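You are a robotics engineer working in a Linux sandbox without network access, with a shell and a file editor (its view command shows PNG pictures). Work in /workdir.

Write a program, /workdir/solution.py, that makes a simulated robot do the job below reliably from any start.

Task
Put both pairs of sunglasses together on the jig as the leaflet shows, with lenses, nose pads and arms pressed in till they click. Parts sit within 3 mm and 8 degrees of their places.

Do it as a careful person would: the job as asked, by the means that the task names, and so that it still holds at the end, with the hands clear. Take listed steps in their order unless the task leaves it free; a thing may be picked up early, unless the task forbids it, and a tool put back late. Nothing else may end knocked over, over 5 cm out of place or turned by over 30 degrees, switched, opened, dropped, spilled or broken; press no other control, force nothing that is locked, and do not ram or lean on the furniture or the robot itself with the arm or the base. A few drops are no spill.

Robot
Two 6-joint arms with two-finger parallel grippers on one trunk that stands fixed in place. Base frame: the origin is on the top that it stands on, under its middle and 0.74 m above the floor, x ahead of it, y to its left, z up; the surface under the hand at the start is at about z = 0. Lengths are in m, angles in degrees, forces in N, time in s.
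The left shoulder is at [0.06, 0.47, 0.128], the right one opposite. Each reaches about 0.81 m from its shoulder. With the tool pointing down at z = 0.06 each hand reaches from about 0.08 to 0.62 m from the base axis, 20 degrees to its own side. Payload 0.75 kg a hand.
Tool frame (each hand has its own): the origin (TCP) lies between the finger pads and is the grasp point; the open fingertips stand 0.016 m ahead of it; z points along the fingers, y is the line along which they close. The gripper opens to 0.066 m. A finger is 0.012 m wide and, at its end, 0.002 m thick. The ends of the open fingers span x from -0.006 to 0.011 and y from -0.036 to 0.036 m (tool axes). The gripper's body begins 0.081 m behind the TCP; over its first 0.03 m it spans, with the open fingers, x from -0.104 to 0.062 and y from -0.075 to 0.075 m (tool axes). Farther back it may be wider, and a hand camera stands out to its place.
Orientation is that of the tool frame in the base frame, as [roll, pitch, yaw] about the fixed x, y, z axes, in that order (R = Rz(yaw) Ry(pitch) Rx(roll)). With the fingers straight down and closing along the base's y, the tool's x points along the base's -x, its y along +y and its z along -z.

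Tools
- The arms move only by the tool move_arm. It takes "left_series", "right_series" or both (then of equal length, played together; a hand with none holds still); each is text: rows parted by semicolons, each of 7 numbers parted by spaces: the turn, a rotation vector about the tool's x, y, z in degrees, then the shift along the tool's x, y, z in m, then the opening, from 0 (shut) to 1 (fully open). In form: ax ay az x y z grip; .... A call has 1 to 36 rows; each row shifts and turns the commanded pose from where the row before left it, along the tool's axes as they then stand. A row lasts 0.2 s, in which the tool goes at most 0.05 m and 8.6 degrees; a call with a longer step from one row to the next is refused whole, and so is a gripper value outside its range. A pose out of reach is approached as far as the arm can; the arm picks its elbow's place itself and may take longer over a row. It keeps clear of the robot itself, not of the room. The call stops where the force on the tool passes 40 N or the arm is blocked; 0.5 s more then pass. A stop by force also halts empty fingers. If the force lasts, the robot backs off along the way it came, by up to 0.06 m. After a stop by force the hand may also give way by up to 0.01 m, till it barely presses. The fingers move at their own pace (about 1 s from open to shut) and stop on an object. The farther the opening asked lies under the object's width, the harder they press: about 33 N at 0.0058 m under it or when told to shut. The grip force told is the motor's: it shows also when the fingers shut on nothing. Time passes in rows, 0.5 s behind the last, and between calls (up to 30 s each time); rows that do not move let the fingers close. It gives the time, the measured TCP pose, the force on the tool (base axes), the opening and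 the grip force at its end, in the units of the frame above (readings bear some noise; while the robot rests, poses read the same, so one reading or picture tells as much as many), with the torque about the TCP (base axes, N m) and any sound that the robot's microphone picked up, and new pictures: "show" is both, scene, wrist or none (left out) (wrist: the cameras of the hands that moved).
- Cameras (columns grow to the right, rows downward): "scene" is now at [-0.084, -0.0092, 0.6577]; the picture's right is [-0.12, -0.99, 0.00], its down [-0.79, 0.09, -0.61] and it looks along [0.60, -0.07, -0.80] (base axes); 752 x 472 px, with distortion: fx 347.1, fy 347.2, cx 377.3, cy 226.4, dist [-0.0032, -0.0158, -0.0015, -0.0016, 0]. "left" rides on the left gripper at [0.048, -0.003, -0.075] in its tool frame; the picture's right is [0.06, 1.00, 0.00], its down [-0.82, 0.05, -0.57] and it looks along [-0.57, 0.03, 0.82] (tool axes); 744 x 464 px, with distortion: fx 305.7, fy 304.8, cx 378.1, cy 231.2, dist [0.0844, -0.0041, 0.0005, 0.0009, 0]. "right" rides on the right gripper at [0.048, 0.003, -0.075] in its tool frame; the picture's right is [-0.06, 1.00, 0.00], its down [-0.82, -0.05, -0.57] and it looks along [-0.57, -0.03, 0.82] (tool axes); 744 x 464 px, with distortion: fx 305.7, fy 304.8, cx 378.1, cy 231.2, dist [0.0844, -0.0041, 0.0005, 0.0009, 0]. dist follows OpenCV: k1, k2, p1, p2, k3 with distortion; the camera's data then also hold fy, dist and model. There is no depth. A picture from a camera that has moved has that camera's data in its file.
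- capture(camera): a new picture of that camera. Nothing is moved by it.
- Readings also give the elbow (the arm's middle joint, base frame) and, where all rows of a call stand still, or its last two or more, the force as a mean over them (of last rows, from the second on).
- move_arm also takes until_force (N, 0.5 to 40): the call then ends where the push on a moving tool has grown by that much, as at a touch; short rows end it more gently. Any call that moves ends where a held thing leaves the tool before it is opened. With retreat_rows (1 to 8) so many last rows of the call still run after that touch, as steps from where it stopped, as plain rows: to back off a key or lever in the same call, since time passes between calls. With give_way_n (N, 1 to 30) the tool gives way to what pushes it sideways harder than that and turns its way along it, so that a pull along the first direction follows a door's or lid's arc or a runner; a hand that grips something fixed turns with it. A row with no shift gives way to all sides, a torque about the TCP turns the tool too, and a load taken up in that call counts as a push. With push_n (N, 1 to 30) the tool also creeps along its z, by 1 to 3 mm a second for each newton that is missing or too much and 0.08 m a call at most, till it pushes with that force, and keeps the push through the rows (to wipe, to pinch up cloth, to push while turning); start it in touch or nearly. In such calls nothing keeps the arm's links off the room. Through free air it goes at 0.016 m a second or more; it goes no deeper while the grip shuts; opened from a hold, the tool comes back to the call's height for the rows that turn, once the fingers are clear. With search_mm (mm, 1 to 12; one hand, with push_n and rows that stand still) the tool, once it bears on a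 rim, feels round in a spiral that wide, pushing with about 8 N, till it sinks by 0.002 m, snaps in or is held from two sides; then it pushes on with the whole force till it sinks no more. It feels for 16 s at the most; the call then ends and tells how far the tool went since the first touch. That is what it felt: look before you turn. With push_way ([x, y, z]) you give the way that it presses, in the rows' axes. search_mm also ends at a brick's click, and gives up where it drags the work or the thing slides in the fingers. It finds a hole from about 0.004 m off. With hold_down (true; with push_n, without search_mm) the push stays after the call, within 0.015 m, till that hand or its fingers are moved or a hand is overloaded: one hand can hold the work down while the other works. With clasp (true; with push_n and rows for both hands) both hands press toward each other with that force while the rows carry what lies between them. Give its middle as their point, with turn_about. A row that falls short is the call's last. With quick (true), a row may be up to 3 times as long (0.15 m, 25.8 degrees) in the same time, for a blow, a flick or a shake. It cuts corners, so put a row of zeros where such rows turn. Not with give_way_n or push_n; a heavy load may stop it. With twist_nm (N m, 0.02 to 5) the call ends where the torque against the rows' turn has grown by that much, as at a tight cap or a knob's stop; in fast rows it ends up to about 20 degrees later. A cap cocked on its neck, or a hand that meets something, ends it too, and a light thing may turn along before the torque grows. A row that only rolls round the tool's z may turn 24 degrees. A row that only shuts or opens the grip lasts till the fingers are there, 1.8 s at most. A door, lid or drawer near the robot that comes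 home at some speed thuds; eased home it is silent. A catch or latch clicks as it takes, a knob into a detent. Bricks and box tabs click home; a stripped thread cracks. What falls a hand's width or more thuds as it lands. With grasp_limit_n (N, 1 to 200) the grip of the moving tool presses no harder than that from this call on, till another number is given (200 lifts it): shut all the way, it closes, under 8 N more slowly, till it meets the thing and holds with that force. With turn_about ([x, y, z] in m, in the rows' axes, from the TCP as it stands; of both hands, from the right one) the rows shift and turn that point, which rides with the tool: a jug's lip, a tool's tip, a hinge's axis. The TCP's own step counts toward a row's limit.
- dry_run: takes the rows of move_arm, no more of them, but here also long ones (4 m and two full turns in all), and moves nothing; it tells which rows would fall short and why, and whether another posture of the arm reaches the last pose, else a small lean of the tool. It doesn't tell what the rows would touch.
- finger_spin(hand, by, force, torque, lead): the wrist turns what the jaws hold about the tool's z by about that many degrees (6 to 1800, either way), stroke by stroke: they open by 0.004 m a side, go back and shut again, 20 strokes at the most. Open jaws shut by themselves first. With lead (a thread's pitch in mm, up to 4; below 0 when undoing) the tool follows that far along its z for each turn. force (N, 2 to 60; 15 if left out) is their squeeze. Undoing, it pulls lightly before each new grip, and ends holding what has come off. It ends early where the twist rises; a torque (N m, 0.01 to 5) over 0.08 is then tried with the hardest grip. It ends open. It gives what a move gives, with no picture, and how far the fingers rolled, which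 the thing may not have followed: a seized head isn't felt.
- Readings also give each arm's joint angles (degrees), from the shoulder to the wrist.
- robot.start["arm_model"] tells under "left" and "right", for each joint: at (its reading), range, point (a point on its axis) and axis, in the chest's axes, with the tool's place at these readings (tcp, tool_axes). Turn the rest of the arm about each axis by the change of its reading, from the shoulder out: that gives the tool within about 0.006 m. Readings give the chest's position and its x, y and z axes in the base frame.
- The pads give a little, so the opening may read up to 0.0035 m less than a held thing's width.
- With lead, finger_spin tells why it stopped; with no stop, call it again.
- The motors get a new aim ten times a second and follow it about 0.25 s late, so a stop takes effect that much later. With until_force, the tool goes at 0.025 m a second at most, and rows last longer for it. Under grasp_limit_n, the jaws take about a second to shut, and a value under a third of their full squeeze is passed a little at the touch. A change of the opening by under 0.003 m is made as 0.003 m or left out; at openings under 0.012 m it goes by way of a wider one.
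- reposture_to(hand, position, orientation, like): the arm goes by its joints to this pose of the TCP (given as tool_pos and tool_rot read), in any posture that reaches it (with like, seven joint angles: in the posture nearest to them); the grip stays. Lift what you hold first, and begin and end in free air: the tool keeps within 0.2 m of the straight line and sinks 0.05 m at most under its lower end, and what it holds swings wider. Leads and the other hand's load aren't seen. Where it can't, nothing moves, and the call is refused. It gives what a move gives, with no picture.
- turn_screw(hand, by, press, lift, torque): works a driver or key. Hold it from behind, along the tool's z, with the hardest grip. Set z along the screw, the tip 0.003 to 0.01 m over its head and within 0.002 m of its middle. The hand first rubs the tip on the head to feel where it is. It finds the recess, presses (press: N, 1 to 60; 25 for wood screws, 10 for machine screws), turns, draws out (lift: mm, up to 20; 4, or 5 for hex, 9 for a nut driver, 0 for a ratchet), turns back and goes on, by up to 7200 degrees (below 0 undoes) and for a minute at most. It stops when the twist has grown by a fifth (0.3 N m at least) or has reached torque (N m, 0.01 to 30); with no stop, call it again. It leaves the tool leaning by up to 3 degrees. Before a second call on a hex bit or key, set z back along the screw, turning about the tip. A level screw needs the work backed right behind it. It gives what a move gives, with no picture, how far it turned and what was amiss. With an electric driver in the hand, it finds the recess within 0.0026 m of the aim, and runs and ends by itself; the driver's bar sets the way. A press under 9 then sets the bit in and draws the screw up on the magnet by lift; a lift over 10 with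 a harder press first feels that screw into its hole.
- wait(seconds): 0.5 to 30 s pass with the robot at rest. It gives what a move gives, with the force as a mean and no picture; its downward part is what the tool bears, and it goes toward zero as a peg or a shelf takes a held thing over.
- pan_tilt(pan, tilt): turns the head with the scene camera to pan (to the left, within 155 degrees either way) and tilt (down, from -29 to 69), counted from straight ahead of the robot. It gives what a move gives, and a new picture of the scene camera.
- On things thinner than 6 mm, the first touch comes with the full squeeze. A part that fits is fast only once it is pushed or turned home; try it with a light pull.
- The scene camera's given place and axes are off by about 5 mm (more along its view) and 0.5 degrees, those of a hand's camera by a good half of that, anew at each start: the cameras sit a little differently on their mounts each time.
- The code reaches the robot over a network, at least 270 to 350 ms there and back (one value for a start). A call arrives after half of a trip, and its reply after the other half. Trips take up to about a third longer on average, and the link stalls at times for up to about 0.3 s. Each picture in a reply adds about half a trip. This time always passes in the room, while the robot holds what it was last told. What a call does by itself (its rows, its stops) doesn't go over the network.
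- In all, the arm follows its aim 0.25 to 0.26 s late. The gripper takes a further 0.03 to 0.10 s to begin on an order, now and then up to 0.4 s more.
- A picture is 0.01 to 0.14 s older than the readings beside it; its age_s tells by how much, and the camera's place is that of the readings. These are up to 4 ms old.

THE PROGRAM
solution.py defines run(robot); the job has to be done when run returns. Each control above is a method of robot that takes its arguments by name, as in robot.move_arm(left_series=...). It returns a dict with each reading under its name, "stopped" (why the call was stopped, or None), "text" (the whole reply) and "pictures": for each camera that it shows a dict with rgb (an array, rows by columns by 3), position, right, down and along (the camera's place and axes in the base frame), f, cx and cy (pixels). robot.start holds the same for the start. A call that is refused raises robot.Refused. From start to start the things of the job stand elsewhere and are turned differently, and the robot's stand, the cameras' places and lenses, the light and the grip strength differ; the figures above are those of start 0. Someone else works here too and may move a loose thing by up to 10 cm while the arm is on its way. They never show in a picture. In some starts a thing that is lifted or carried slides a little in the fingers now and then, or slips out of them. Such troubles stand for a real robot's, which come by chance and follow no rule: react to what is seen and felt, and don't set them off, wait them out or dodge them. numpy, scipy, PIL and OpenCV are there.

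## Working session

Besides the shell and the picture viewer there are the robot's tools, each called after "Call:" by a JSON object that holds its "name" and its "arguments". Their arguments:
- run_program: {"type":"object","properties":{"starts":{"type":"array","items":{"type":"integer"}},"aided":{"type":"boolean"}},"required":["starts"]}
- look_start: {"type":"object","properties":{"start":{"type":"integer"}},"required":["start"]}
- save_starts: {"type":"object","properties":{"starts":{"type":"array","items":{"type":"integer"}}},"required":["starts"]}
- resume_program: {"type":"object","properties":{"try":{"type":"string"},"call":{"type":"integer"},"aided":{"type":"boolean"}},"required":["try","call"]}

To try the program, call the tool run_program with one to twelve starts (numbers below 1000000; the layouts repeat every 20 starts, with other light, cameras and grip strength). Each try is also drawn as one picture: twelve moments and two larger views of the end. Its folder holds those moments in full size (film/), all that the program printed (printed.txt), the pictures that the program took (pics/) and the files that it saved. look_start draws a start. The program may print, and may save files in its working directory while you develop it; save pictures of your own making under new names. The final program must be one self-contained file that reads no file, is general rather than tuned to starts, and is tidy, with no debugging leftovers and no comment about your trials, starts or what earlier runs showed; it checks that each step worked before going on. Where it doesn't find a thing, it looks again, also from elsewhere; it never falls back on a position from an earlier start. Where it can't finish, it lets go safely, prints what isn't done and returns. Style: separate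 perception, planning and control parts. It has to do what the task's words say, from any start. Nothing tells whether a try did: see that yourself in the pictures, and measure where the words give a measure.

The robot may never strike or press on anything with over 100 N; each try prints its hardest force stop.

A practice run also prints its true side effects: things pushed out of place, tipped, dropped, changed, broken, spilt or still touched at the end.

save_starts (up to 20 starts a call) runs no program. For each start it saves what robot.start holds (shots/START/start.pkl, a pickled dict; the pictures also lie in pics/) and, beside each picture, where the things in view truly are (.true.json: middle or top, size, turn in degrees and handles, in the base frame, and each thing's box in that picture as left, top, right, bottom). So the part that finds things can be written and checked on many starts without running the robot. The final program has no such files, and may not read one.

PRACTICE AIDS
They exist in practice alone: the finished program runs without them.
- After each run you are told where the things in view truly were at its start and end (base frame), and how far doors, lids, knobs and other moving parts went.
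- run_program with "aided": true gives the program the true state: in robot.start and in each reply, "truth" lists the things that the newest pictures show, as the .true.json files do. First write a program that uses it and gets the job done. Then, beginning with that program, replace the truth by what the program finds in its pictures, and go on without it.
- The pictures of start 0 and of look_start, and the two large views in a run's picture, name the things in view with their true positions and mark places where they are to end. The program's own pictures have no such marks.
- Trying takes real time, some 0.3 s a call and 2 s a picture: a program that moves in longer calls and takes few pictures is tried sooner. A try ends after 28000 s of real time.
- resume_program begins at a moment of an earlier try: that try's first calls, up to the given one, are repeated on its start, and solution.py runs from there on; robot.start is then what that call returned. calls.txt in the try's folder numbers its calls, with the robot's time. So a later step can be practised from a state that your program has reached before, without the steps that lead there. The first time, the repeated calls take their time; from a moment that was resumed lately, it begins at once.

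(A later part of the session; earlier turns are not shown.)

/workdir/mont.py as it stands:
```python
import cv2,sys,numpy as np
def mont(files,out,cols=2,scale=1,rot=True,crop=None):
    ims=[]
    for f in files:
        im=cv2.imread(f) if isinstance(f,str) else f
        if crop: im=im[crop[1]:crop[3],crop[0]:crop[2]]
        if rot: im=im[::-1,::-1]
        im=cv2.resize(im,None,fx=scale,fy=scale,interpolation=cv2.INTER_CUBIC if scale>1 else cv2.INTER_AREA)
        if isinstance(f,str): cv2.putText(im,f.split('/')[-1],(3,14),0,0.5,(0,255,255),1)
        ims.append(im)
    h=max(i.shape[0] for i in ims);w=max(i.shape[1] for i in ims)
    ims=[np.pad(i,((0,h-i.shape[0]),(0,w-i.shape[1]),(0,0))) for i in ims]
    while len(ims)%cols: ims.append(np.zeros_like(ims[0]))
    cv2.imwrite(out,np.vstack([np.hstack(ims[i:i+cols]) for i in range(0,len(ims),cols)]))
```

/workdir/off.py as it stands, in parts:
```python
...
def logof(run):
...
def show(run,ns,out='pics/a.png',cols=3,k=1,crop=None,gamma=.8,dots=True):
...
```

```bash
cd /workdir/src; cat e_planning.py f_job.py devrun.py; cat ../off.py
```

```text
# ======================================================================================================
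# Planning: the parts and their order, how to hold each, and ways round what stands up
# ======================================================================================================

TIPS = np.array([TIP_X, 0, TIP_Z])
VIEW = 70.0           # how far back along the fingers the hand first looks at its goal
DECK = 60.0           # all but the arms lies under this height
LET_GO = 7.0          # how much wider than a part the fingers open to leave it
ROOM = 16.0           # the room that is worth seeking round the hand


def tips_at(x, y, z, yaw=0.0, pitch=0.0):
    """The tool's pose with its fingertips at this place."""
    return shift(x, y, z) @ fingers_down(yaw, pitch) @ shift(*-TIPS)


def backed(tool, way):
    return tool @ shift(z=-way)


class Kind:
    """A kind of part: its shape, its width between the fingers, their opening round it, and the ways to hold it."""

    def __init__(self, name, shape, width, opening, grasps, turns=(0,)):
        self.name, self.shape, self.width, self.opening = name, shape, width, opening
        self.grasps, self.turns = grasps, turns


FRONT = Kind("front", front_shape(), 2 * RIM_RADIUS, 66,
             [tips_at(0, -side * RIM_Y, -0.5, side * yaw, pitch)
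              for pitch in (-5, 5, 15) for yaw in (90, 70, 110) for side in (-1, 1)])
LENS = Kind("lens", lens_shape(), 2 * LENS_RADIUS, 55,
            [tips_at(0, 0, -1.0, 0, pitch) for pitch in (-7, -12, 0)], turns=range(-120, 121, 15))
PAD = Kind("nose pad", pad_shape(), 2 * PAD_HALF_WIDTH, 26, [tips_at(0, 0, 4.5, 0, pitch) for pitch in (16, 20, 24)])
ARM = Kind("arm", arm_shape(), 2 * ARM_HALF_WIDTH, 24, [tips_at(0, 0, 44, 0, 39)])


class Part:
    """One part, with its place on its board and its place on the front."""

    def __init__(self, kind, on_board, on_front):
        self.kind, self.on_board, self.on_front = kind, np.array(on_board, float), np.array(on_front, float)
        self.state = "on board"


class Pair:
    """One pair of sunglasses: its parts in the leaflet's order, and its nest on the jig."""

    def __init__(self, name, lens_hue, nest_side):
        self.name, self.lens_hue = name, lens_hue
        self.nest = np.array([0, nest_side * NEST_Y, NEST_Z])
        sides = (-nest_side, nest_side)
        self.parts = [Part(FRONT, (-55, 0, 20), (0, 0, 0)),
                      *(Part(LENS, (8.1, side * 50, 21.6), (0, side * RIM_Y, LEDGE)) for side in sides),
                      Part(PAD, (13.1, 0, 19.9), (PEG_X, 0, BRIDGE_TOP)),
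                      *(Part(ARM, (64.8, side * 35, 9), (SOCKET_X, side * SOCKET_Y, SOCKET_TOP - TENON)) for side in sides)]

    def those(self, state, but=None):
        return [part for part in self.parts if part.state == state and part is not but]

    def board(self):
        """The board's shape with what lies on it."""
        shape = board_shape()
        for part in self.those("on board"):
            shape.add(part.kind.shape, part.on_board)
        return shape

    def glasses(self):
        """The shape of what is put together so far."""
        shape = Shape()
        for part in self.those("mounted"):
            shape.add(part.kind.shape, part.on_front)
        return shape


def loaded_jig(pairs):
    shape = jig_shape()
    for pair in pairs:
        shape.add(pair.glasses(), pair.nest)
    return shape


def standing_arms(pair, board, pairs, jig, but=None):
    """Points on the arms that stand in this pair's board or on the jig."""
    places = [board @ shift(*part.on_board) for part in pair.those("on board", but) if part.kind is ARM]
    places += [jig @ shift(*other.nest + part.on_front)
               for other in pairs for part in other.those("mounted", but) if part.kind is ARM]
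    return np.vstack([apply(place, ARM.shape.points[::4]) for place in places] + [1e4 * UP])


def room(tool, boxes, obstacles):
    """How near the hand comes to any of these points."""
    points = apply(inv(tool), obstacles)[:, None]
    return np.linalg.norm(np.maximum(0, np.maximum(boxes[:, ::2] - points, points - boxes[:, 1::2])), axis=2).min()


def best_turn(kind, grasp, opening, where, liked, linkage, obstacles):
    """The merit of a grasp on a part that lies there, and the turn of a round part that serves it best."""
    def merit(angle):
        tools = [backed(where @ turn(z=angle) @ grasp, way) for way in (0, VIEW / 2, VIEW)]
        nearest = min(room(tool, hand_boxes(opening), obstacles) for tool in tools)
        slack = min(linkage.slack(tool) for tool in tools[::2])
        return min(nearest, ROOM) - 2 * max(14 - slack, 0) - abs(angle - liked) / 30
    return max((merit(angle), angle) for angle in kind.turns)


def plan_grasp(part, source, target, linkage, obstacles):
    """The grasp that leaves the most room at both places, and a round part's turn at each."""
    liked = 90 * np.sign(part.on_front[1]) * (part.kind is LENS)
    plans = []
    for rank, grasp in enumerate(part.kind.grasps):
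        taking, taken = best_turn(part.kind, grasp, part.kind.opening, source, liked, linkage, obstacles)
        laying, laid = best_turn(part.kind, grasp, part.kind.width + LET_GO, target, -liked, linkage, obstacles)
        plans.append((min(taking, laying) + 0.2 * max(taking, laying) - 0.2 * rank, rank, taken, laid))
        if min(taking, laying) > ROOM - 1:
            break
    _, rank, taken, laid = max(plans)
    say('   plan', np.array(max(plans)))  #dev
    return part.kind.grasps[rank], turn(z=taken), turn(z=laid)


def plan_way(start, goal, boxes, linkage, obstacles):
    """The corners of a low way that keeps clear: up, across (round the near side if need be) and down."""
    def raised(tool, lift):
        corners = boxes[:, [[x, y, z] for x in (0, 1) for y in (2, 3) for z in (4, 5)]]
        return shift(z=max(DECK + lift - apply(tool, corners)[..., 2].min(), 0)) @ tool

    ways = []
    for lift, back in sorted(((lift, back) for lift in (0, 30, 70, 140) for back in (0, 60, 120)), key=lambda way: 2 * way[0] + way[1]):
        first, last = raised(start, lift), raised(goal, lift)
        middle = shift(*(first[:3, 3] + last[:3, 3]) / 2 - [back, 0, 0]) @ fingers_down((facing(first) + facing(last)) / 2)
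        middle = middle @ turn(y=np.degrees(np.arcsin((first[2, 0] + last[2, 0]) / 2)))
        corners = [start, first, middle, last, goal]
        rooms = [min(room(moved(a, share * gap(a, b)), boxes, obstacles), 1.5 * ROOM)
                 for a, b in zip(corners, corners[1:]) for share in np.linspace(0, 1, 9)]
        merit = min(rooms) - 2 * max(8 - min(linkage.slack(corner) for corner in (first, middle, last)), 0)
        ways.append((merit, -len(ways), corners))
        if merit >= min(rooms[0], rooms[-1]) - 1:
            break
    corners = max(ways, key=lambda way: way[:2])[2]
    if len(ways) > 1: say('   way', len(ways), '%.0f' % max(w[0] for w in ways))  #dev
    return [corner for corner, before in zip(corners[1:], corners) if not np.allclose(corner, before)]


# ======================================================================================================
# The job
# ======================================================================================================

GOOD = 0.6            # the share of a shape's edges that must be found for it to count as seen
PUSHES = (4, 8, 12, 16, 20, 24, 28, 32)


def parking(hand):
    return tips_at(260, np.sign(hand.linkage.points[0, 1]) * 440, 230)


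def get_ready(hand):
    """Parks the hand clear of the work, and measures where its camera sits."""
    hand.grip = FULL_OPENING
    hand.move(parking(hand), pace=40)
    tries = []
    for pitch in (0, 25, -25):
        hand.move(parking(hand) @ turn(y=-pitch))
        tries.append(camera_mount(hand.picture(), hand.pose, hand.opening))
        if tries[-1][1] > 0.8:
            break
    hand.mount = max(tries, key=lambda found: found[1])[0]
    say('mount', hand.side, six(hand.mount), [t[1] for t in tries])  #dev


def survey(picture, shape, middle, reach):
    """Where a level thing stands on the table, as the scene camera sees it."""
    guesses = scan(picture, shape, middle, reach, np.arange(-60, 61, 4))
    return best_of([refine(picture, shape, guess, [8, 8, 2, 0.3, 0.3, 4], (4, 3, 2, 2)) for guess in guesses])


def lens_hue(picture, board, pair):
    """The hue of the lenses on a board."""
    spots = np.vstack([part.on_board + [x, y, LENS_HEIGHT] for part in pair.parts if part.kind is LENS
                       for x, y in rectangle(0, 0, 11, 11)[:4]])
    colour = np.median(picture.colours(picture.pixels(apply(inv(picture.pose) @ board, spots))[None])[0], axis=0)
    return cv2.cvtColor(np.float32([[colour]]), cv2.COLOR_RGB2HSV)[0, 0, 0]


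class Fitter:
    """One hand putting one pair together. Board and jig are kept as this hand's camera last saw them."""

    def __init__(self, hand, pair, pairs, board, jig):
        self.hand, self.pair, self.pairs = hand, pair, pairs
        self.board, self.jig = board, jig
        self.front = shift(*pair.nest)      # the front's pose on the jig
        self.part, self.held = None, None   # the part in work, and its pose in the tool frame while it is held

    # -- looking ---------------------------------------------------------------------------------------

    def picture(self):
        """A picture from the hand, in which a held part is measured anew and then left out."""
        picture = self.hand.picture()
        if self.held is not None:
            self.measure_held(picture)
            for body in self.part.kind.shape.hulls():
                picture.blind(apply(inv(self.hand.mount) @ self.held, body))
        return picture

    def measure_held(self, picture):
        kind = self.part.kind
        if abs(self.hand.opening - kind.width + 1) > 3:
            raise Trouble(f"the {kind.name} is not between the fingers")
        spread = {FRONT: [2, 2, 1, 2, 1, 2], LENS: [1, 1, 0.5, 2, 2, 0.1], PAD: [1, 0.5, 0.3, 0.5, 2, 0.5],
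                  ARM: [0.5, 0.5, 0.3, 0.4, 1, 0.3]}[kind]
        fit = refine(picture, kind.shape, self.hand.pose @ self.held, spread)
        note('held', picture, kind.shape, fit, self.hand.pose @ self.held, self.hand)  #dev
        if fit.share > GOOD:
            self.held = inv(self.hand.pose) @ fit.pose

    def find(self, picture, shape, guess, doubt, name):
        fit = locate(picture, shape, guess, doubt)
        if fit.share < GOOD + 0.1 and doubt < 30:
            fit = best_of([fit, locate(picture, shape, guess, min(3 * doubt, 30))])
        note(name, picture, shape, fit, guess, self.hand)  #dev
        if fit.share < GOOD or fit.count < 40:
            raise Trouble(f"the {name} is not where it was")
        return fit.pose

    def see_source(self, doubt):
        """Looks at the board, and gives the pose of the part on it."""
        picture, part = self.picture(), self.part
        self.board = self.find(picture, self.pair.board(), self.board, doubt, "board")
        shape = Shape().add(part.kind.shape).behind(board_shape(), -part.on_board)
        spread = [2, 2, 0.2, 0.2, 0.2, 2] if part.kind in (FRONT, LENS) else [0.3, 0.3, 0.1, 0.3, 0.5, 1]
        fit = refine(picture, shape, self.board @ shift(*part.on_board), spread)
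        note('part', picture, shape, fit, self.board @ shift(*part.on_board), self.hand)  #dev
        if fit.share < GOOD:
            raise Trouble(f"the {part.kind.name} is not on its board")
        return fit.pose

    def see_target(self, doubt):
        """Looks at the jig, and gives the pose that the part is to have."""
        self.shot = picture = self.picture()
        self.jig = self.find(picture, loaded_jig(self.pairs), self.jig, doubt, "jig")
        if self.part.kind is FRONT:
            return self.jig @ shift(*self.pair.nest)
        fit = refine(picture, self.pair.glasses(), self.jig @ self.front, [0.4, 0.4, 0.15, 0.1, 0.1, 0.3], (3, 2, 2))
        note('front', picture, self.pair.glasses(), fit, self.jig @ shift(*self.pair.nest), self.hand)  #dev
        if fit.share > GOOD and fit.count > 150:
            self.front = inv(self.jig) @ fit.pose
        return fit.pose @ shift(*self.part.on_front)

    def see_placed(self):
        """Looks at the part that was let go of, and gives its pose relative to the one it is to have."""
        target = self.see_target(5)
        picture, kind = self.shot, self.part.kind
        fit = locate(picture, kind.shape, target @ shift(z=1), 3)
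        note('placed', picture, kind.shape, fit, target, self.hand)  #dev
        return inv(target) @ fit.pose

    # -- moving ----------------------------------------------------------------------------------------

    def obstacles(self):
        return standing_arms(self.pair, self.board, self.pairs, self.jig, self.part)

    def travel(self, goal):
        boxes = hand_boxes(self.hand.grip if self.held is None else self.part.kind.width)
        if self.held is not None:
            points = apply(self.held, np.vstack(self.part.kind.shape.hulls()))
            boxes = np.vstack([boxes, np.c_[points.min(0), points.max(0)].ravel()])
        self.hand.move(*plan_way(self.hand.pose, goal, boxes, self.hand.linkage, self.obstacles()))

    def get_bearings(self):
        """A first look at the jig and at the board, from well above."""
        self.travel(self.board @ tips_at(-50, 0, 200))
        self.board = self.find(self.picture(), self.pair.board(), self.board, 30, "board")
        self.travel(self.jig @ tips_at(-40, self.pair.nest[1], 110))
        self.jig = self.find(self.picture(), loaded_jig(self.pairs), self.jig, 30, "jig")

    def pick(self, grasp):
        hand, part = self.hand, self.part
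        hand.grip = part.kind.opening if part.kind in (FRONT, LENS) else 40
        self.travel(backed(self.board @ shift(*part.on_board) @ grasp, VIEW))
        where = self.see_source(15)
        hand.move(backed(where @ grasp, 24))
        where = self.see_source(6)
        hand.grip = part.kind.opening
        hand.move(backed(where @ grasp, 3), pace=8)
        hand.settle(where @ grasp, TIPS, 1.2, (-0.3, 1.8), rounds=4)
        where = self.see_source(3)
        hand.settle(where @ grasp, TIPS, 0.6, (-0.5, 0.7))
        hand.relax()
        hand.set_grip(0)
        self.held, part.state = inv(hand.pose) @ where, "held"
        say('   grip', hand.opening, six(inv(where @ grasp) @ hand.pose))  #dev
        lifted = shift(z=42 if part.kind is ARM else 14) @ hand.pose
        hand.move(lifted, pace=5)
        self.picture()
        hand.move(backed(lifted, 10 if part.kind is ARM else 45), pace=15)

    def bring(self, laid, clear, across):
        """Carries the held part to just above its place, and gives that place."""
        hand = self.hand

        def tool(target, height):
            return target @ shift(z=height) @ laid @ inv(self.held)

        target = self.jig @ self.front @ shift(*self.part.on_front)
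        self.travel(backed(tool(target, clear), VIEW - 15))
        target = self.see_target(15)
        hand.move(backed(tool(target, clear), 18))
        target = self.see_target(6)
        hand.move(tool(target, clear + 4), pace=8)
        hand.settle(tool(target, clear), self.held[:3, 3], 1.0, (0.5, 3), rounds=5)
        for _ in range(3):
            target = self.see_target(3)
            aside, height = hand.miss(tool(target, clear), self.held[:3, 3])
            say('   miss', aside, '%.2f' % height)  #dev
            if np.linalg.norm(aside) < across + 0.1 and -0.3 < height < 1.8:
                break
            hand.settle(tool(target, clear), self.held[:3, 3], across, (0, 1.5))
        self.target = target
        return target

    def let_go(self, back):
        hand = self.hand
        hand.relax()
        hand.set_grip(self.part.kind.width + LET_GO)
        self.held = None
        hand.move(backed(hand.pose, back), pace=8)

    def press(self, point, forces=PUSHES):
        """Pushes down harder and harder till it clicks."""
        hand, clicks = self.hand, self.hand.clicks
        for force in forces:
            hand.bear(point, -force * UP)
            say('   push', force, apply(inv(self.target) @ hand.pose, point), hand.force, gap(self.target @ inv(self.held), hand.pose)[3:] if self.held is not None else '')  #dev
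            if hand.clicks > clicks:
                return True
        return False

    def press_with_fingertips(self, where, yaw, pitch):
        hand = self.hand
        hand.set_grip(0)
        goal = where @ tips_at(0, 0, 1, yaw, pitch)
        hand.move(shift(z=4) @ goal, pace=10)
        hand.settle(goal, TIPS, 1.0, (0.5, 3.5), rounds=6)
        clicked = self.press(TIPS)
        hand.relax()
        hand.move(backed(hand.pose, 30), pace=10)
        hand.set_grip(FULL_OPENING if self.part.kind is LENS else 40)
        return clicked

    # -- the steps -------------------------------------------------------------------------------------

    def lay_front(self, laid):
        self.bring(laid, 2.5, 0.4)
        self.press(self.held[:3, 3], (3, 3))
        self.let_go(40)
        off = self.see_placed()
        self.front = shift(*self.pair.nest) @ shift(*off[:2, 3]) @ turn(z=heading(off))
        return True

    def lay_lens(self, laid):
        lowest = max(apply(inv(self.held), [tip + [0, side * LENS_RADIUS, 0] for tip in (TIP_FAR, TIP_NEAR) for side in (-1, 1)])[:, 2].min(), -4)
        target = self.bring(laid, RIM_HEIGHT - LEDGE + 0.5 - min(lowest, 0), 0.45)
        self.let_go(25)
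        off = self.see_placed()
        target = self.jig @ self.front @ shift(*self.part.on_front)
        clicked = self.press_with_fingertips(target @ shift(z=LENS_HEIGHT + 1.5), facing(inv(target) @ self.hand.pose), -5)
        self.see_placed()
        return clicked

    def lay_pad(self, laid):
        self.bring(laid, 4.7, 0.4)
        clicked = self.press(self.held[:3, 3], (3, 3, *PUSHES))
        self.let_go(40)
        self.see_placed()
        return clicked

    def lay_arm(self, laid):
        self.bring(laid, TENON + 0.7, 0.3)
        clicked = self.press(self.held[:3, 3], (3, 3, 3, 3, *PUSHES))
        self.let_go(50)
        self.see_placed()
        return clicked

    def fit(self, part):
        self.part = part
        say('==', self.pair.name, part.kind.name, part.on_front, self.hand.reply['time_s'])  #dev
        grasp, taken, laid = plan_grasp(part, self.board @ shift(*part.on_board), self.jig @ self.front @ shift(*part.on_front),
                                        self.hand.linkage, self.obstacles())
        self.pick(taken @ grasp)
        self.held = self.held @ taken
        done = {FRONT: self.lay_front, LENS: self.lay_lens, PAD: self.lay_pad, ARM: self.lay_arm}[part.kind](laid)
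        part.state = "mounted"
        say('DONE' if done else 'NOT DONE', part.kind.name)  #dev

    def build(self):
        self.get_bearings()
        for part in self.pair.parts:
            self.fit(part)
        self.part = None
        self.travel(parking(self.hand))


def run(robot):
    hands = [Hand(robot, "left"), Hand(robot, "right")]
    pairs = [Pair("tortoiseshell", 130, 1), Pair("coral", 220, -1)]
    for hand in hands:
        get_ready(hand)
    picture = Picture(robot.capture(camera="scene")["pictures"]["scene"])
    jig = survey(picture, jig_shape(), (300, 0, 0), (220, 250))
    boards = [survey(picture, pairs[0].board(), (300, y, 0), (230, 280)) for y in (330, -330)]
    say([(f.share, six(f.pose)) for f in (jig, *boards)], [lens_hue(picture, b.pose, pairs[0]) for b in boards])  #dev
    for pair, hand, board in zip(pairs, hands, boards):
        Fitter(hand, pair, pairs, board.pose, jig.pose).build()


import pickle
np.set_printoptions(precision=2,suppress=True,linewidth=170)
say=print
def extra(h):
    keys=('stops so far','stopped in','time_s','left_','right_','chest','head','left j','right j')
    return [l for l in h.reply['text'].split('\n') if not l.startswith(keys)]
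LOG=[]
def note(name,pic,shape,fit,guess,hand):
    n=getattr(pic,'n',None)
    if n is None: n=pic.n=note.n=getattr(note,'n',0)+1
    say('  %3d %-6s %.2f %3d'%(n,name,fit.share,fit.count),six(inv(guess)@fit.pose))
    LOG.append(dict(n=n,name=name,shape=dict(shape.__dict__),pose=fit.pose,guess=guess,cam=pic.pose,blinds=list(pic.blinds),side=hand.side,tool=hand.pose,opening=hand.opening,time=hand.reply['time_s'],key=int(pic.rgb[::7,::7].astype(int).sum()),truth=hand.reply.get('truth')))
    with open('log.pkl','ab') as f: pickle.dump(LOG[-1],f)
for _f in ['a_geometry','b_shapes','c_perception','dev']: exec(open(f'/workdir/src/{_f}.py').read())
import time,glob,sys,os
from mont import mont
def pk(f):
    d,w=pickle.load(open(f,'rb'));p=Picture.__new__(Picture);p.__dict__.update(d)
    p.smooth=cv2.GaussianBlur(p.rgb.astype(np.float32),(0,0),0.7);p.size=np.array(p.rgb.shape[1::-1]);p.directions=edge_directions(p.smooth)
    return p,w
def logof(run):
    d=glob.glob(f'/workdir/runs/{run}*')[0];L=[]
    with open(d+'/log.pkl','rb') as f:
        while 1:
            try: L.append(pickle.load(f))
            except EOFError: break
    kf=d+'/keys.pkl'
    if not os.path.exists(kf): pickle.dump({int(cv2.imread(f)[::7,::7].astype(int).sum()):f for f in glob.glob(d+'/pics/*.png')},open(kf,'wb'))
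    K=pickle.load(open(kf,'rb'))
    for e in L: e['file']=K.get(e['key']);s=Shape();s.__dict__.update(e['shape']);e['shape']=s
    return L
def picof(e):
    p=load(e['file']);p.pose=e['cam'];p.blinds=list(e['blinds']);return p
def show(run,ns,out='pics/a.png',cols=3,k=1,crop=None,gamma=.8,dots=True):
    L=logof(run);ims=[]
    for n in ns:
        es=[e for e in L if e['n']==n];p=picof(es[0]);im=cv2.resize((255*(p.rgb[...,::-1]/255.)**gamma).astype(np.uint8),None,fx=k,fy=k,interpolation=cv2.INTER_CUBIC)
        for e in es*dots:
            p.blinds=e['blinds'];c=inv(p.pose)@e['pose'];P,T=visible(p,e['shape'],c)
            col={'board':(0,255,0),'jig':(0,255,0),'held':(0,255,255),'placed':(255,0,255)}.get(e['name'],(255,255,0))
            for u in p.pixels(apply(c,P)): cv2.circle(im,tuple(int(v) for v in np.round(((u+.5)*k-.5)*16)),10,col,-1,cv2.LINE_AA,4)
        im=im[::-1,::-1]
        if crop: im=im[int(crop[1]*k):int(crop[3]*k),int(crop[0]*k):int(crop[2]*k)]
        im=np.ascontiguousarray(im);cv2.putText(im,str(n),(3,16),0,.6,(0,255,255),2);ims.append(im)
    mont(ims,out,cols,1,False)
```

```bash
cd /workdir; python -c "
from off import *
show('026',[39,40,41,46,47,48],cols=2,k=1.3)
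"; ls runs/026_start0; ls runs/026_start0/film
```

```text
calls.txt
film
film.png
keys.pkl
log.pkl
pics
printed.txt
solution.py
00_0s.png
01_24s.png
02_60s.png
03_83s.png
04_108s.png
05_157s.png
06_196s.png
07_271s.png
08_337s.png
09_421s.png
10_581s.png
11_634s.png
```

View /workdir/pics/a.png

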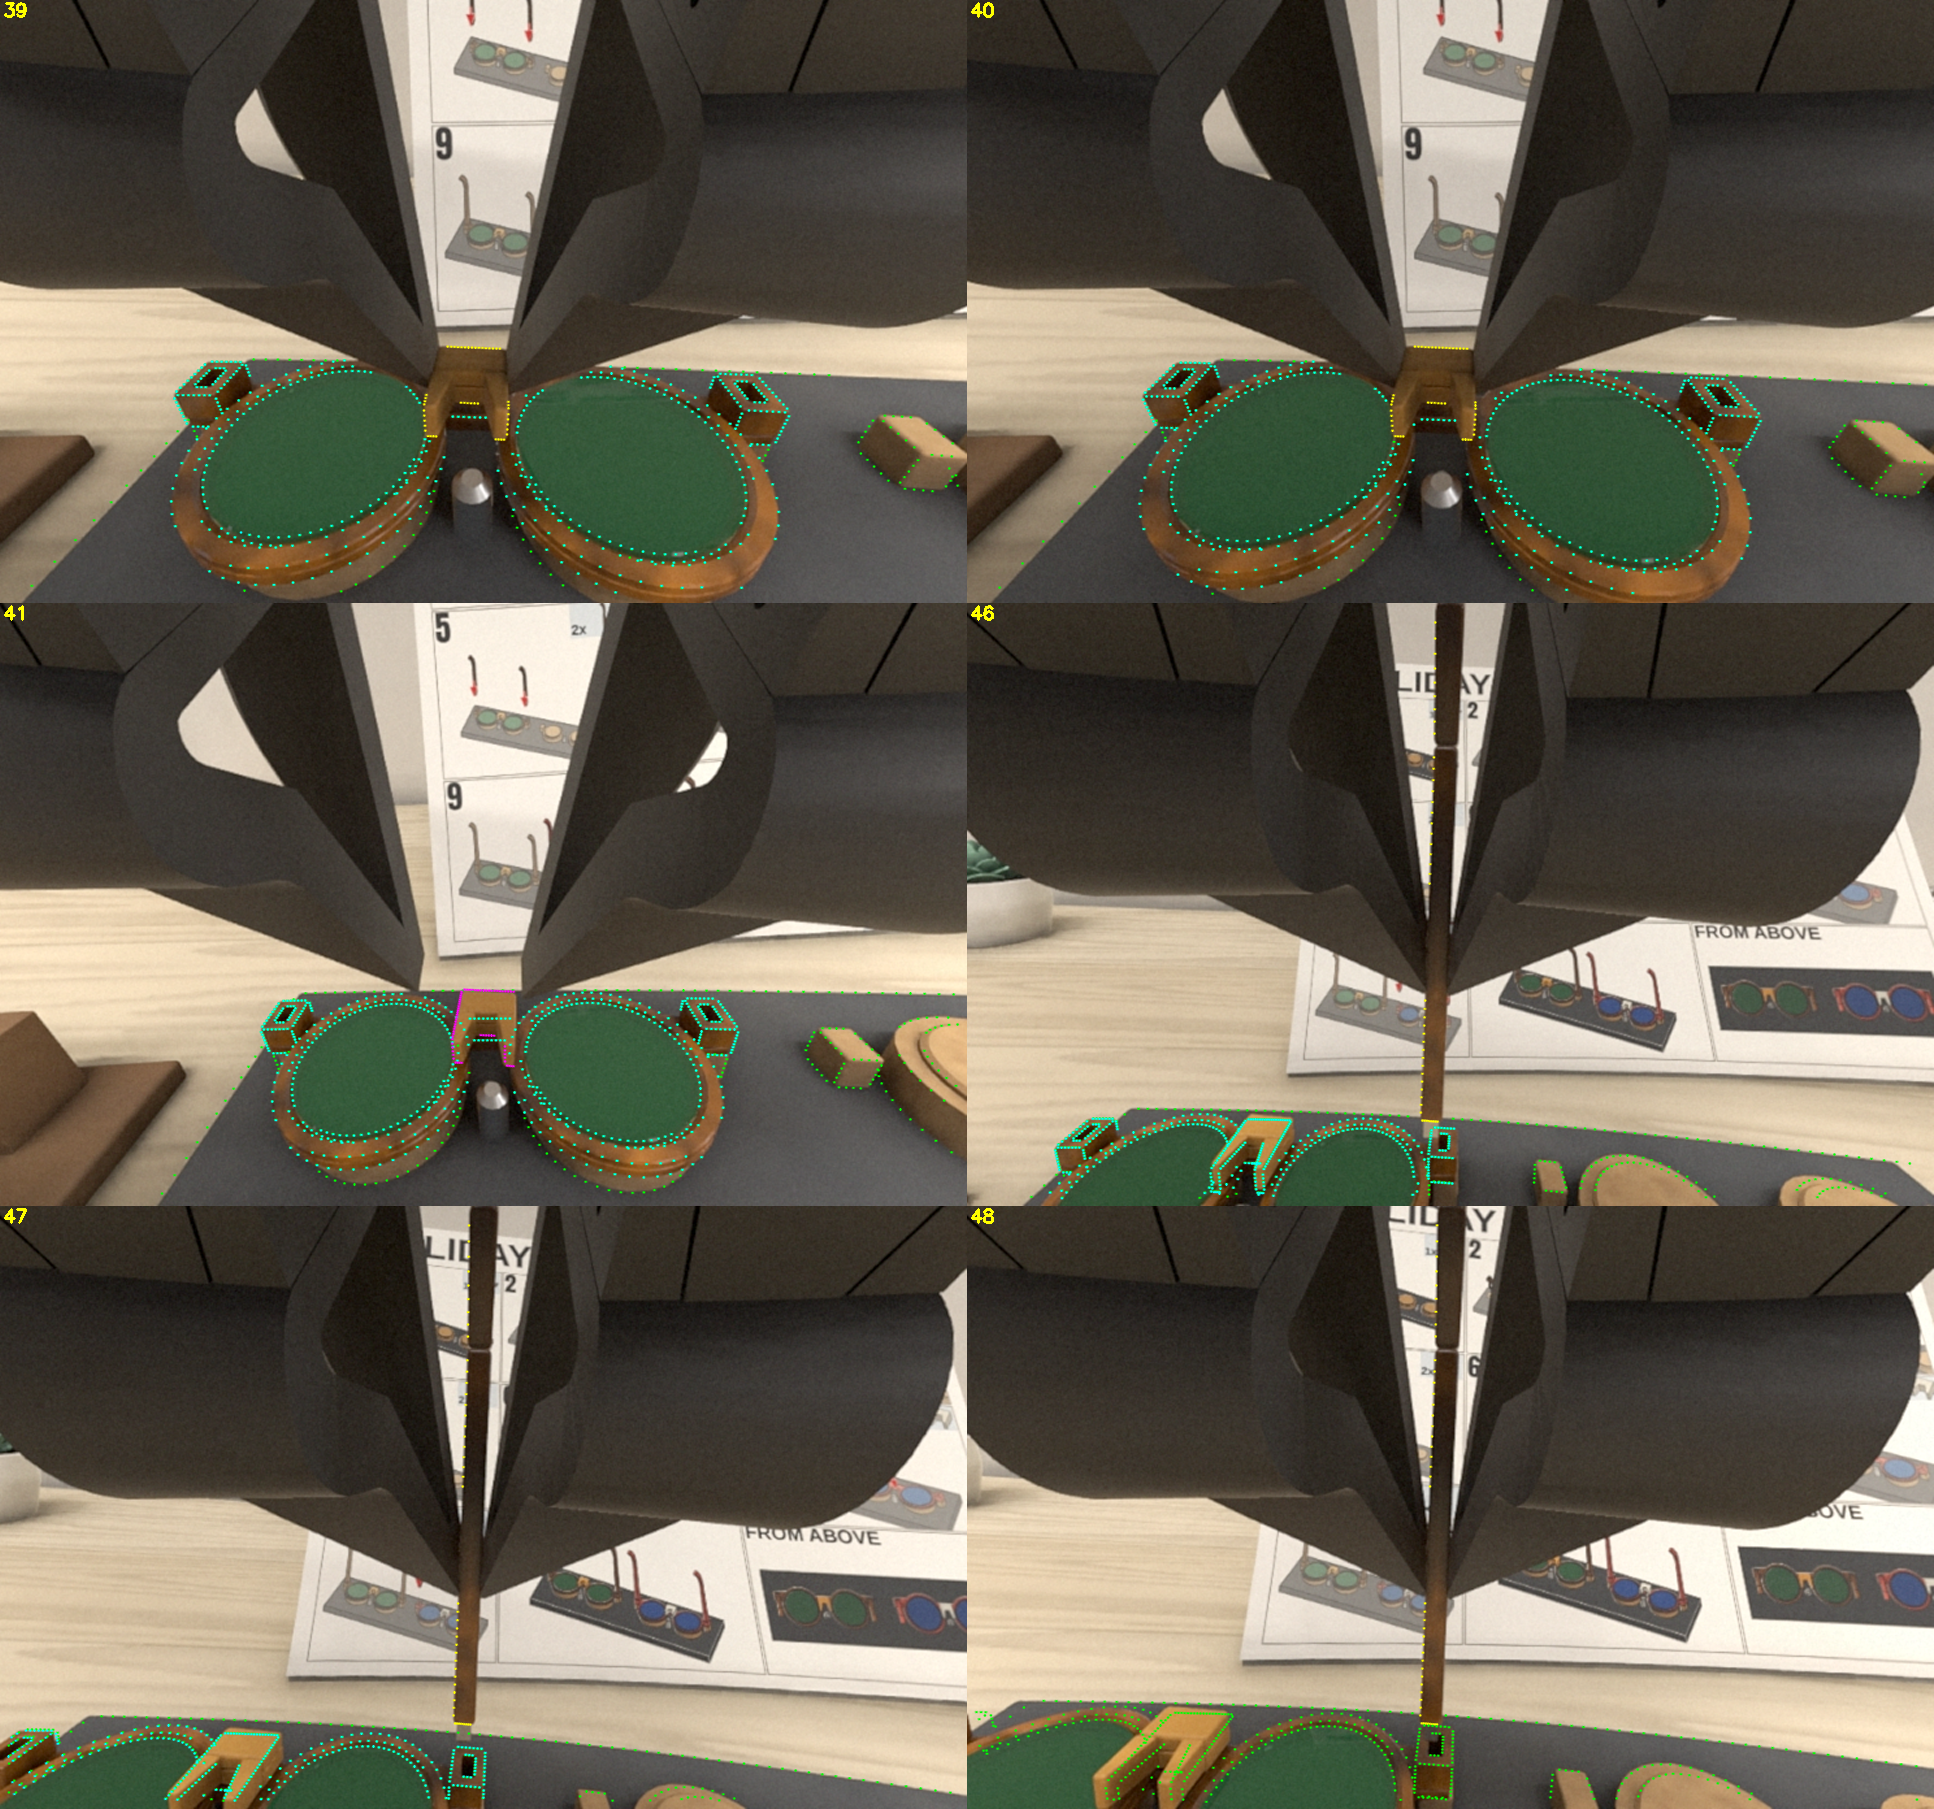

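```bash
cd /workdir; python -c "
from off import *
show('026',[36,37,38,41],cols=2,k=6,crop=(300,230,440,380),dots=False,gamma=.6)
"; cat src/exp.py; sed -n 225,262p runs/026_start0/calls.txt | cut -c1-220
```

```text
def run(robot):
    h=Hand(robot,'right');h.mount=MOUNT0
    h.reset(shift(z=100)@h.pose)
    B=board_shape().add(LENS,[8,50,21.8]).add(LENS,[8,-50,21.8]).add(PAD,[12.8,0,20.4])
    O=shift(293,-315,0)@turn(z=-8);Jg=shift(350,0,0);Y,PI=0,12
    h.move(shift(z=40)@h.pose,O@tips(-60,0,200,0,0),O@tips(-20,0,90,Y,PI));pic,O=look(h,B,O,'b0')
    h.set_grip(30)
    h.move(O@tips(8,0,45,Y,PI));pic,O=look(h,B,O,'b1',wide=False)
    L=part(pic,PAD,O@shift(12.8,0,20.4),'l1',[1,1,.2,.2,.2,2]);P=(4,0,15.5)
    g=L@tips(0,0,4,Y,PI);h.move(shift(z=3)@g,pace=8);h.settle(g,P,.7,(-.5,.7))
    pic,O=look(h,B,O,'b2',wide=False);L=part(pic,PAD,O@shift(12.8,0,20.4),'l2',[1,1,.2,.2,.2,2])
    g=L@tips(0,0,4,Y,PI);h.settle(g,P,.5,(-.5,.7));h.lead(np.zeros(6),0)
    h.set_grip(0);say('grip',h.opening,h.reply['right_grip_force'],six(inv(g)@h.pose));inh=inv(h.pose)@L
    h.move(O@tips(8,0,60,Y,PI),pace=10);pic=h.picture();inh=inv(h.pose)@part(pic,PAD,h.pose@inh,'held',[1,1,.3,1,1,2]);say(h.opening,truth(h.reply,'white'))
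    S=jig_shape().add(FRONT,[0,-NEST_Y,NEST_Z]);y=-NEST_Y
    h.move(O@tips(-80,0,100,Y,PI),Jg@shift(-60,y,NEST_Z+70)@inv(inh),Jg@shift(30,y,NEST_Z+70)@inv(inh))
    pic,Jg=look(h,S,Jg,'jig0',(PAD,inh))
    h.move(Jg@shift(11,y,NEST_Z+28)@inv(inh))
    pic,Jg=look(h,S,Jg,'jig1',(PAD,inh),False)
    g=Jg@shift(11,y,NEST_Z+9)@inv(inh);h.move(shift(z=3)@g,pace=8);h.settle(g,inh[:3,3],.6,(1,3))
    pic,Jg=look(h,S,Jg,'jig2',(PAD,inh),False)
    for b in PAD.hulls(): pic.blind(apply(inv(h.mount)@inh,b))
    F=part(pic,FRONT,Jg@shift(0,-NEST_Y,NEST_Z),'f2',[1,1,.5,.2,.2,1]);pic.blinds=pic.blinds[:2];part(pic,PAD,h.pose@inh,'held2',[.5,.5,.3,1,1,1])
    g=F@shift(11,0,9)@inv(inh);h.settle(g,inh[:3,3],.4,(.5,2))
    for n in (4,4,8,12,16,20,25):
        h.bear(inh[:3,3],-n*UP);say(n,six(inv(F)@h.pose@inh),h.force,truth(h.reply,'white'))
    h.lead(np.zeros(6));h.set_grip(26);h.move(shift(z=30)@h.pose,pace=10);h.set_grip(66)
    pic=h.picture();F=part(pic,FRONT,F,'f5',[2,2,1,.3,.3,1]);L=part(pic,PAD,F@shift(11,0,5),'l5',[1,1,1,2,2,2]);say(six(inv(F)@L),truth(h.reply,'white'))
    h.move(shift(z=140)@h.pose,O@tips(-20,-35,210,0,0),O@tips(10,-35,130,0,12));pic,O=look(h,B,O,'a0')
    h.set_grip(26);g=O@tips(63.5,-35,97,0,12);h.move(g,pace=10);h.settle(g,P,1,(-1.5,1.5));pic,O=look(h,B,O,'a1',wide=False)
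    g=O@tips(63.5,-35,97,0,12);h.settle(g,P,.5,(-1,1));h.lead(np.zeros(6),0);h.set_grip(0);say('grip',h.opening);pic,O=look(h,B,O,'a2',wide=False)
    say('tool in board',six(inv(O)@h.pose))
    h.move(O@shift(z=60)@inv(O)@h.pose,pace=5);keep('a3',h.picture());say(truth(h.reply,'coral sunglasses arm'))
    h.move(shift(z=90)@h.pose,tips(250,-60,270,0,12));keep('a4',h.picture())
    l=Hand(robot,'left');l.reset(tips(250,100,240,-90,55));l.move(tips(250,-10,175,-90,55));keep('t0',l.picture());say(six(l.pose),six(h.pose))
    h.move(tips(250,-60,270,90,12));keep('t1',l.picture());l.move(tips(250,100,240,-90,55))
225 454.2 s move_arm
226 459.2 s move_arm
227 460.9 s move_arm
228 462.5 s move_arm
229 464.1 s move_arm
230 465.7 s move_arm
231 467.4 s move_arm
232 469.0 s move_arm
233 474.0 s move_arm
234 479.0 s move_arm
235 480.6 s move_arm
236 484.5 s move_arm
237 485.7 s move_arm
238 488.1 s move_arm
239 489.8 s move_arm
240 491.4 s move_arm
241 496.4 s move_arm
242 501.4 s move_arm
243 503.1 s move_arm
244 508.1 s move_arm
245 509.7 s move_arm
246 511.4 s move_arm
247 513.0 s move_arm
248 514.6 s move_arm
249 516.2 s move_arm
250 517.9 s move_arm
251 519.5 s move_arm
252 520.7 s move_arm
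253 523.0 s move_arm
254 524.6 s move_arm
255 529.7 s move_arm
256 531.3 s move_arm
257 536.3 s move_arm
258 541.4 s move_arm
259 543.0 s move_arm
260 546.6 s move_arm
261 548.2 s move_arm
262 549.9 s move_arm
```

View /workdir/pics/a.png

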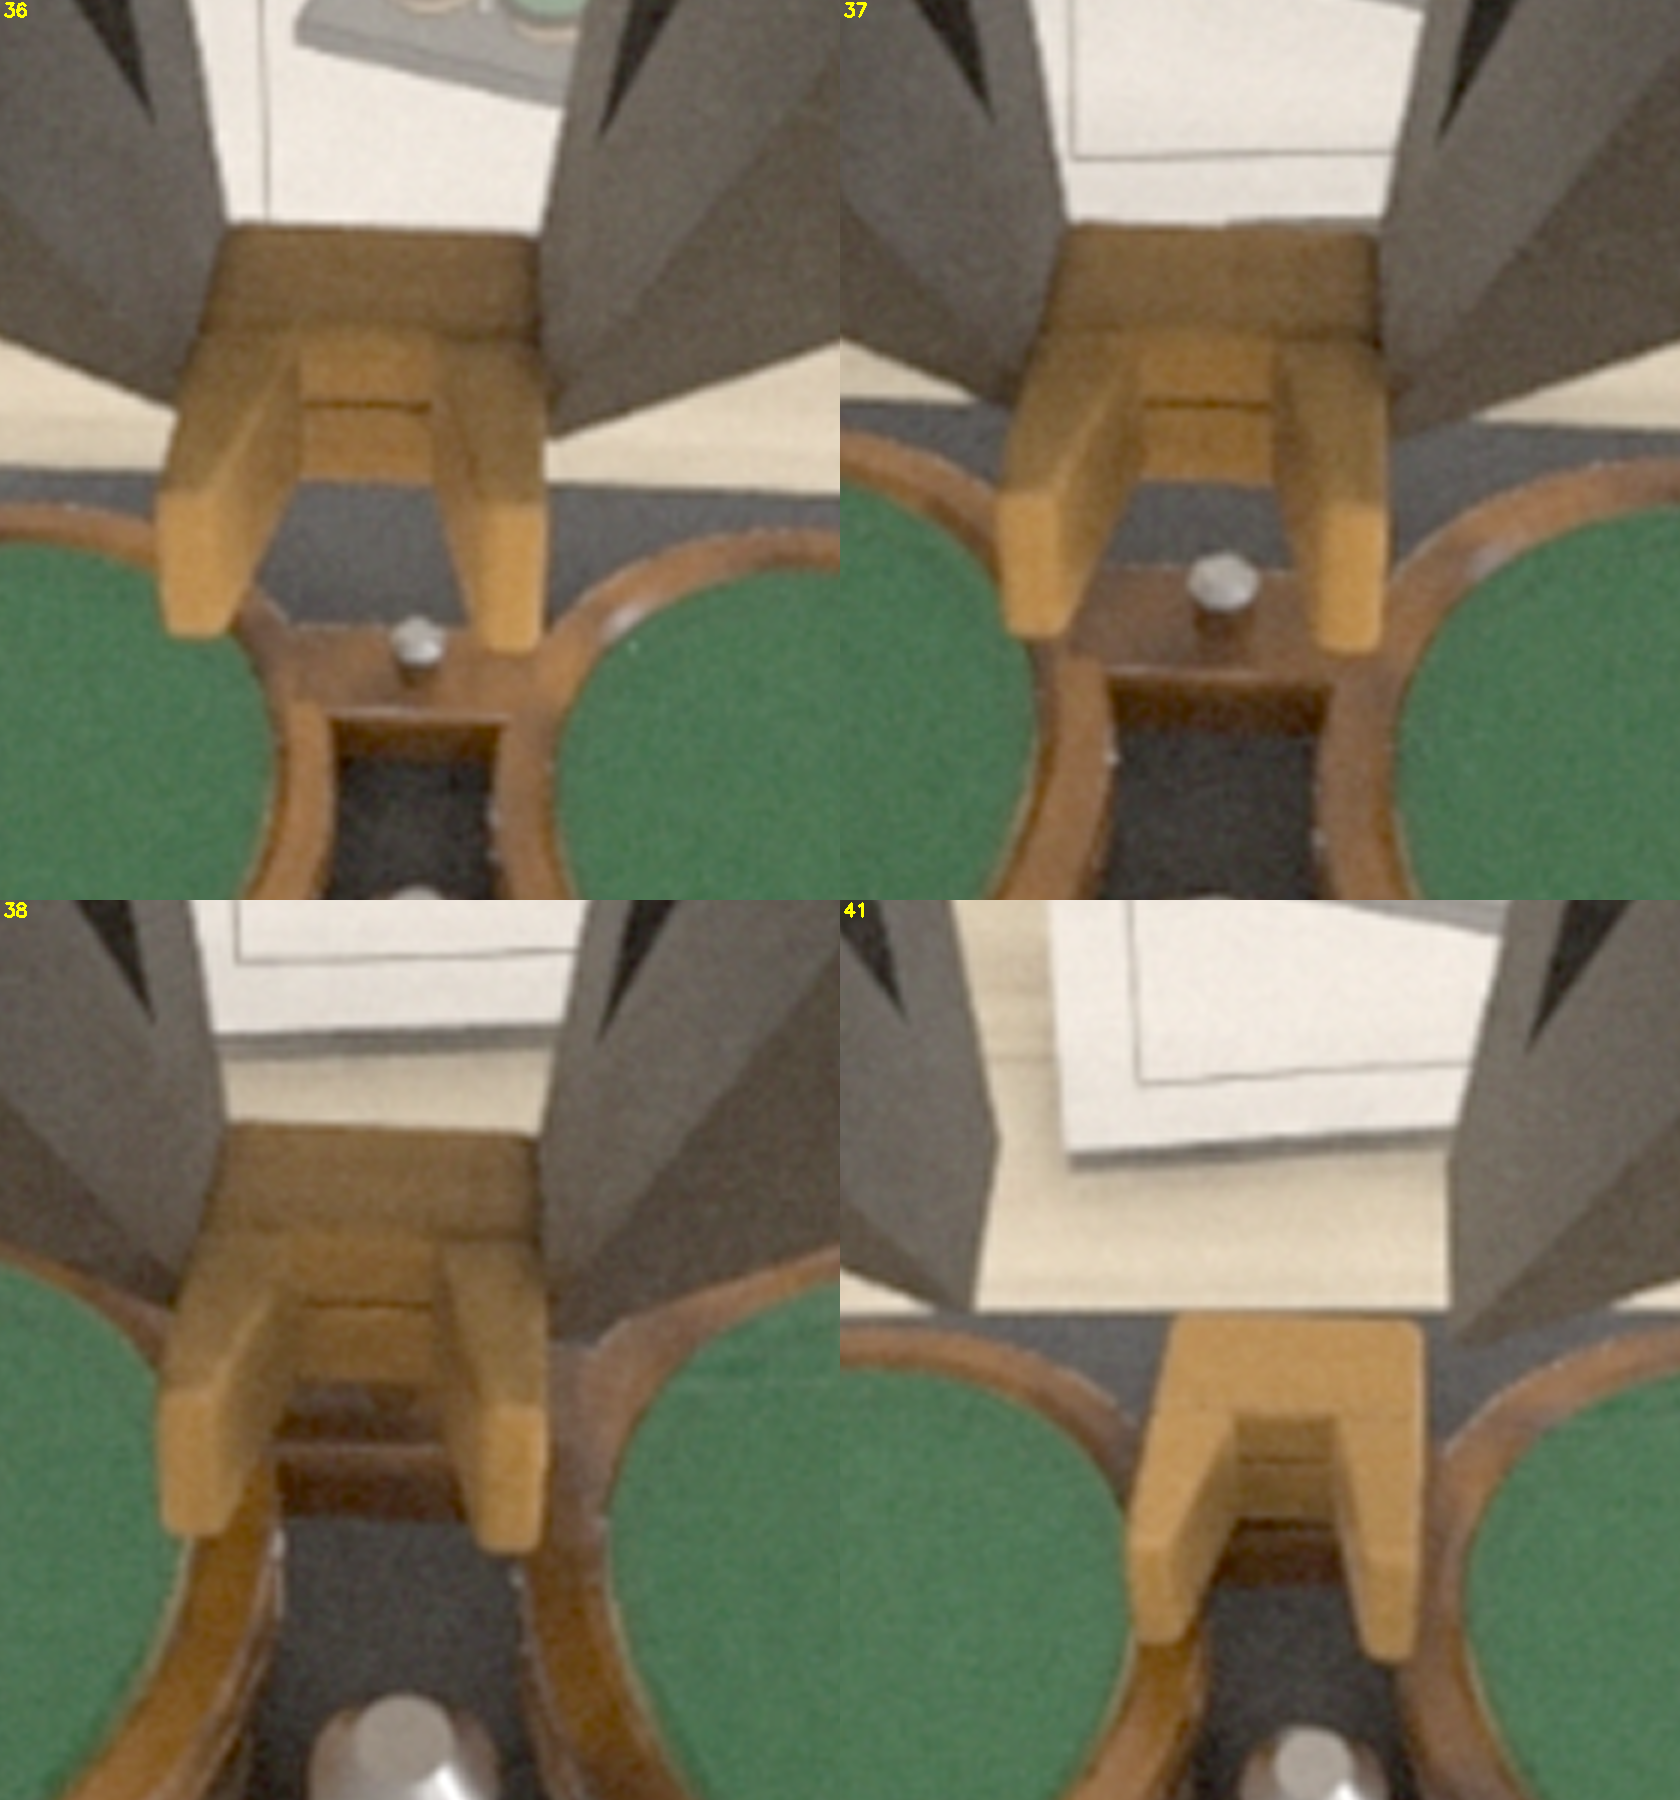

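```bash
cd /workdir; cat src/dev.py; python -c "
from off import *
L=logof('026')
for e in L:
    if e['n'] in (35,36,37,41,42,45,46): print(e['n'],e['name'],e['time'],e['opening'])
"; grep -n -E " (43[0-9]|44[0-9]|58[0-9]|6[0-2][0-9])\.[0-9] s" runs/026_start0/calls.txt | cut -d: -f2 | tr '\n' ';'
```

```text
import json,pickle
np.set_printoptions(precision=2,suppress=True,linewidth=170)
def load(f):
    d=json.load(open(f[:-4]+'.json'));d['rgb']=cv2.imread(f)[...,::-1].copy();return Picture(d)
def draw(pic,items,k=2,crop=None,gamma=1):
    im=cv2.resize((255*(pic.rgb[...,::-1]/255.)**gamma).astype(np.uint8),None,fx=k,fy=k,interpolation=cv2.INTER_CUBIC)
    for j,(shape,where) in enumerate(items):
        c=inv(pic.pose)@where;P,T=visible(pic,shape,c)
        for u in pic.pixels(apply(c,P)): cv2.circle(im,tuple(int(v) for v in np.round(((u+.5)*k-.5)*16)),12,[(0,255,0),(255,255,0),(0,255,255),(255,0,255)][j%4],-1,cv2.LINE_AA,4)
    im=im[::-1,::-1]
    if crop: im=im[crop[1]*k:crop[3]*k,crop[0]*k:crop[2]*k]
    return np.ascontiguousarray(im)
35 held 428.1 16.299999999999997
36 held 434.0 16.299999999999997
36 jig 434.0 16.299999999999997
36 front 434.0 16.299999999999997
37 held 437.3 16.299999999999997
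37 jig 437.3 16.299999999999997
37 front 437.3 16.299999999999997
41 jig 582.3 24.2
41 front 582.3 24.2
41 placed 582.3 24.2
42 board 586.6 40.300000000000004
42 part 586.6 40.300000000000004
45 held 611.7 4.0
46 held 617.2 4.0
46 jig 617.2 4.0
46 front 617.2 4.0
212 432.8 s move_arm;213 434.0 s move_arm;214 436.1 s move_arm;215 437.3 s move_arm;216 439.3 s move_arm;217 440.9 s move_arm;218 442.5 s move_arm;219 444.2 s move_arm;220 445.8 s move_arm;221 447.4 s move_arm;222 448.6 s move_arm;279 581.1 s move_arm;280 582.3 s move_arm;281 585.4 s move_arm;282 586.6 s move_arm;283 588.4 s move_arm;284 589.6 s move_arm;291 601.2 s move_arm;292 602.8 s move_arm;293 605.2 s move_arm;294 606.2 s move_arm;295 607.9 s move_arm;296 610.5 s move_arm;297 611.7 s move_arm;298 613.0 s move_arm;299 616.0 s move_arm;300 617.2 s move_arm;301 620.5 s move_arm;302 621.7 s move_arm;303 624.1 s move_arm;304 625.8 s move_arm;305 627.4 s move_arm;306 629.0 s move_arm;
```

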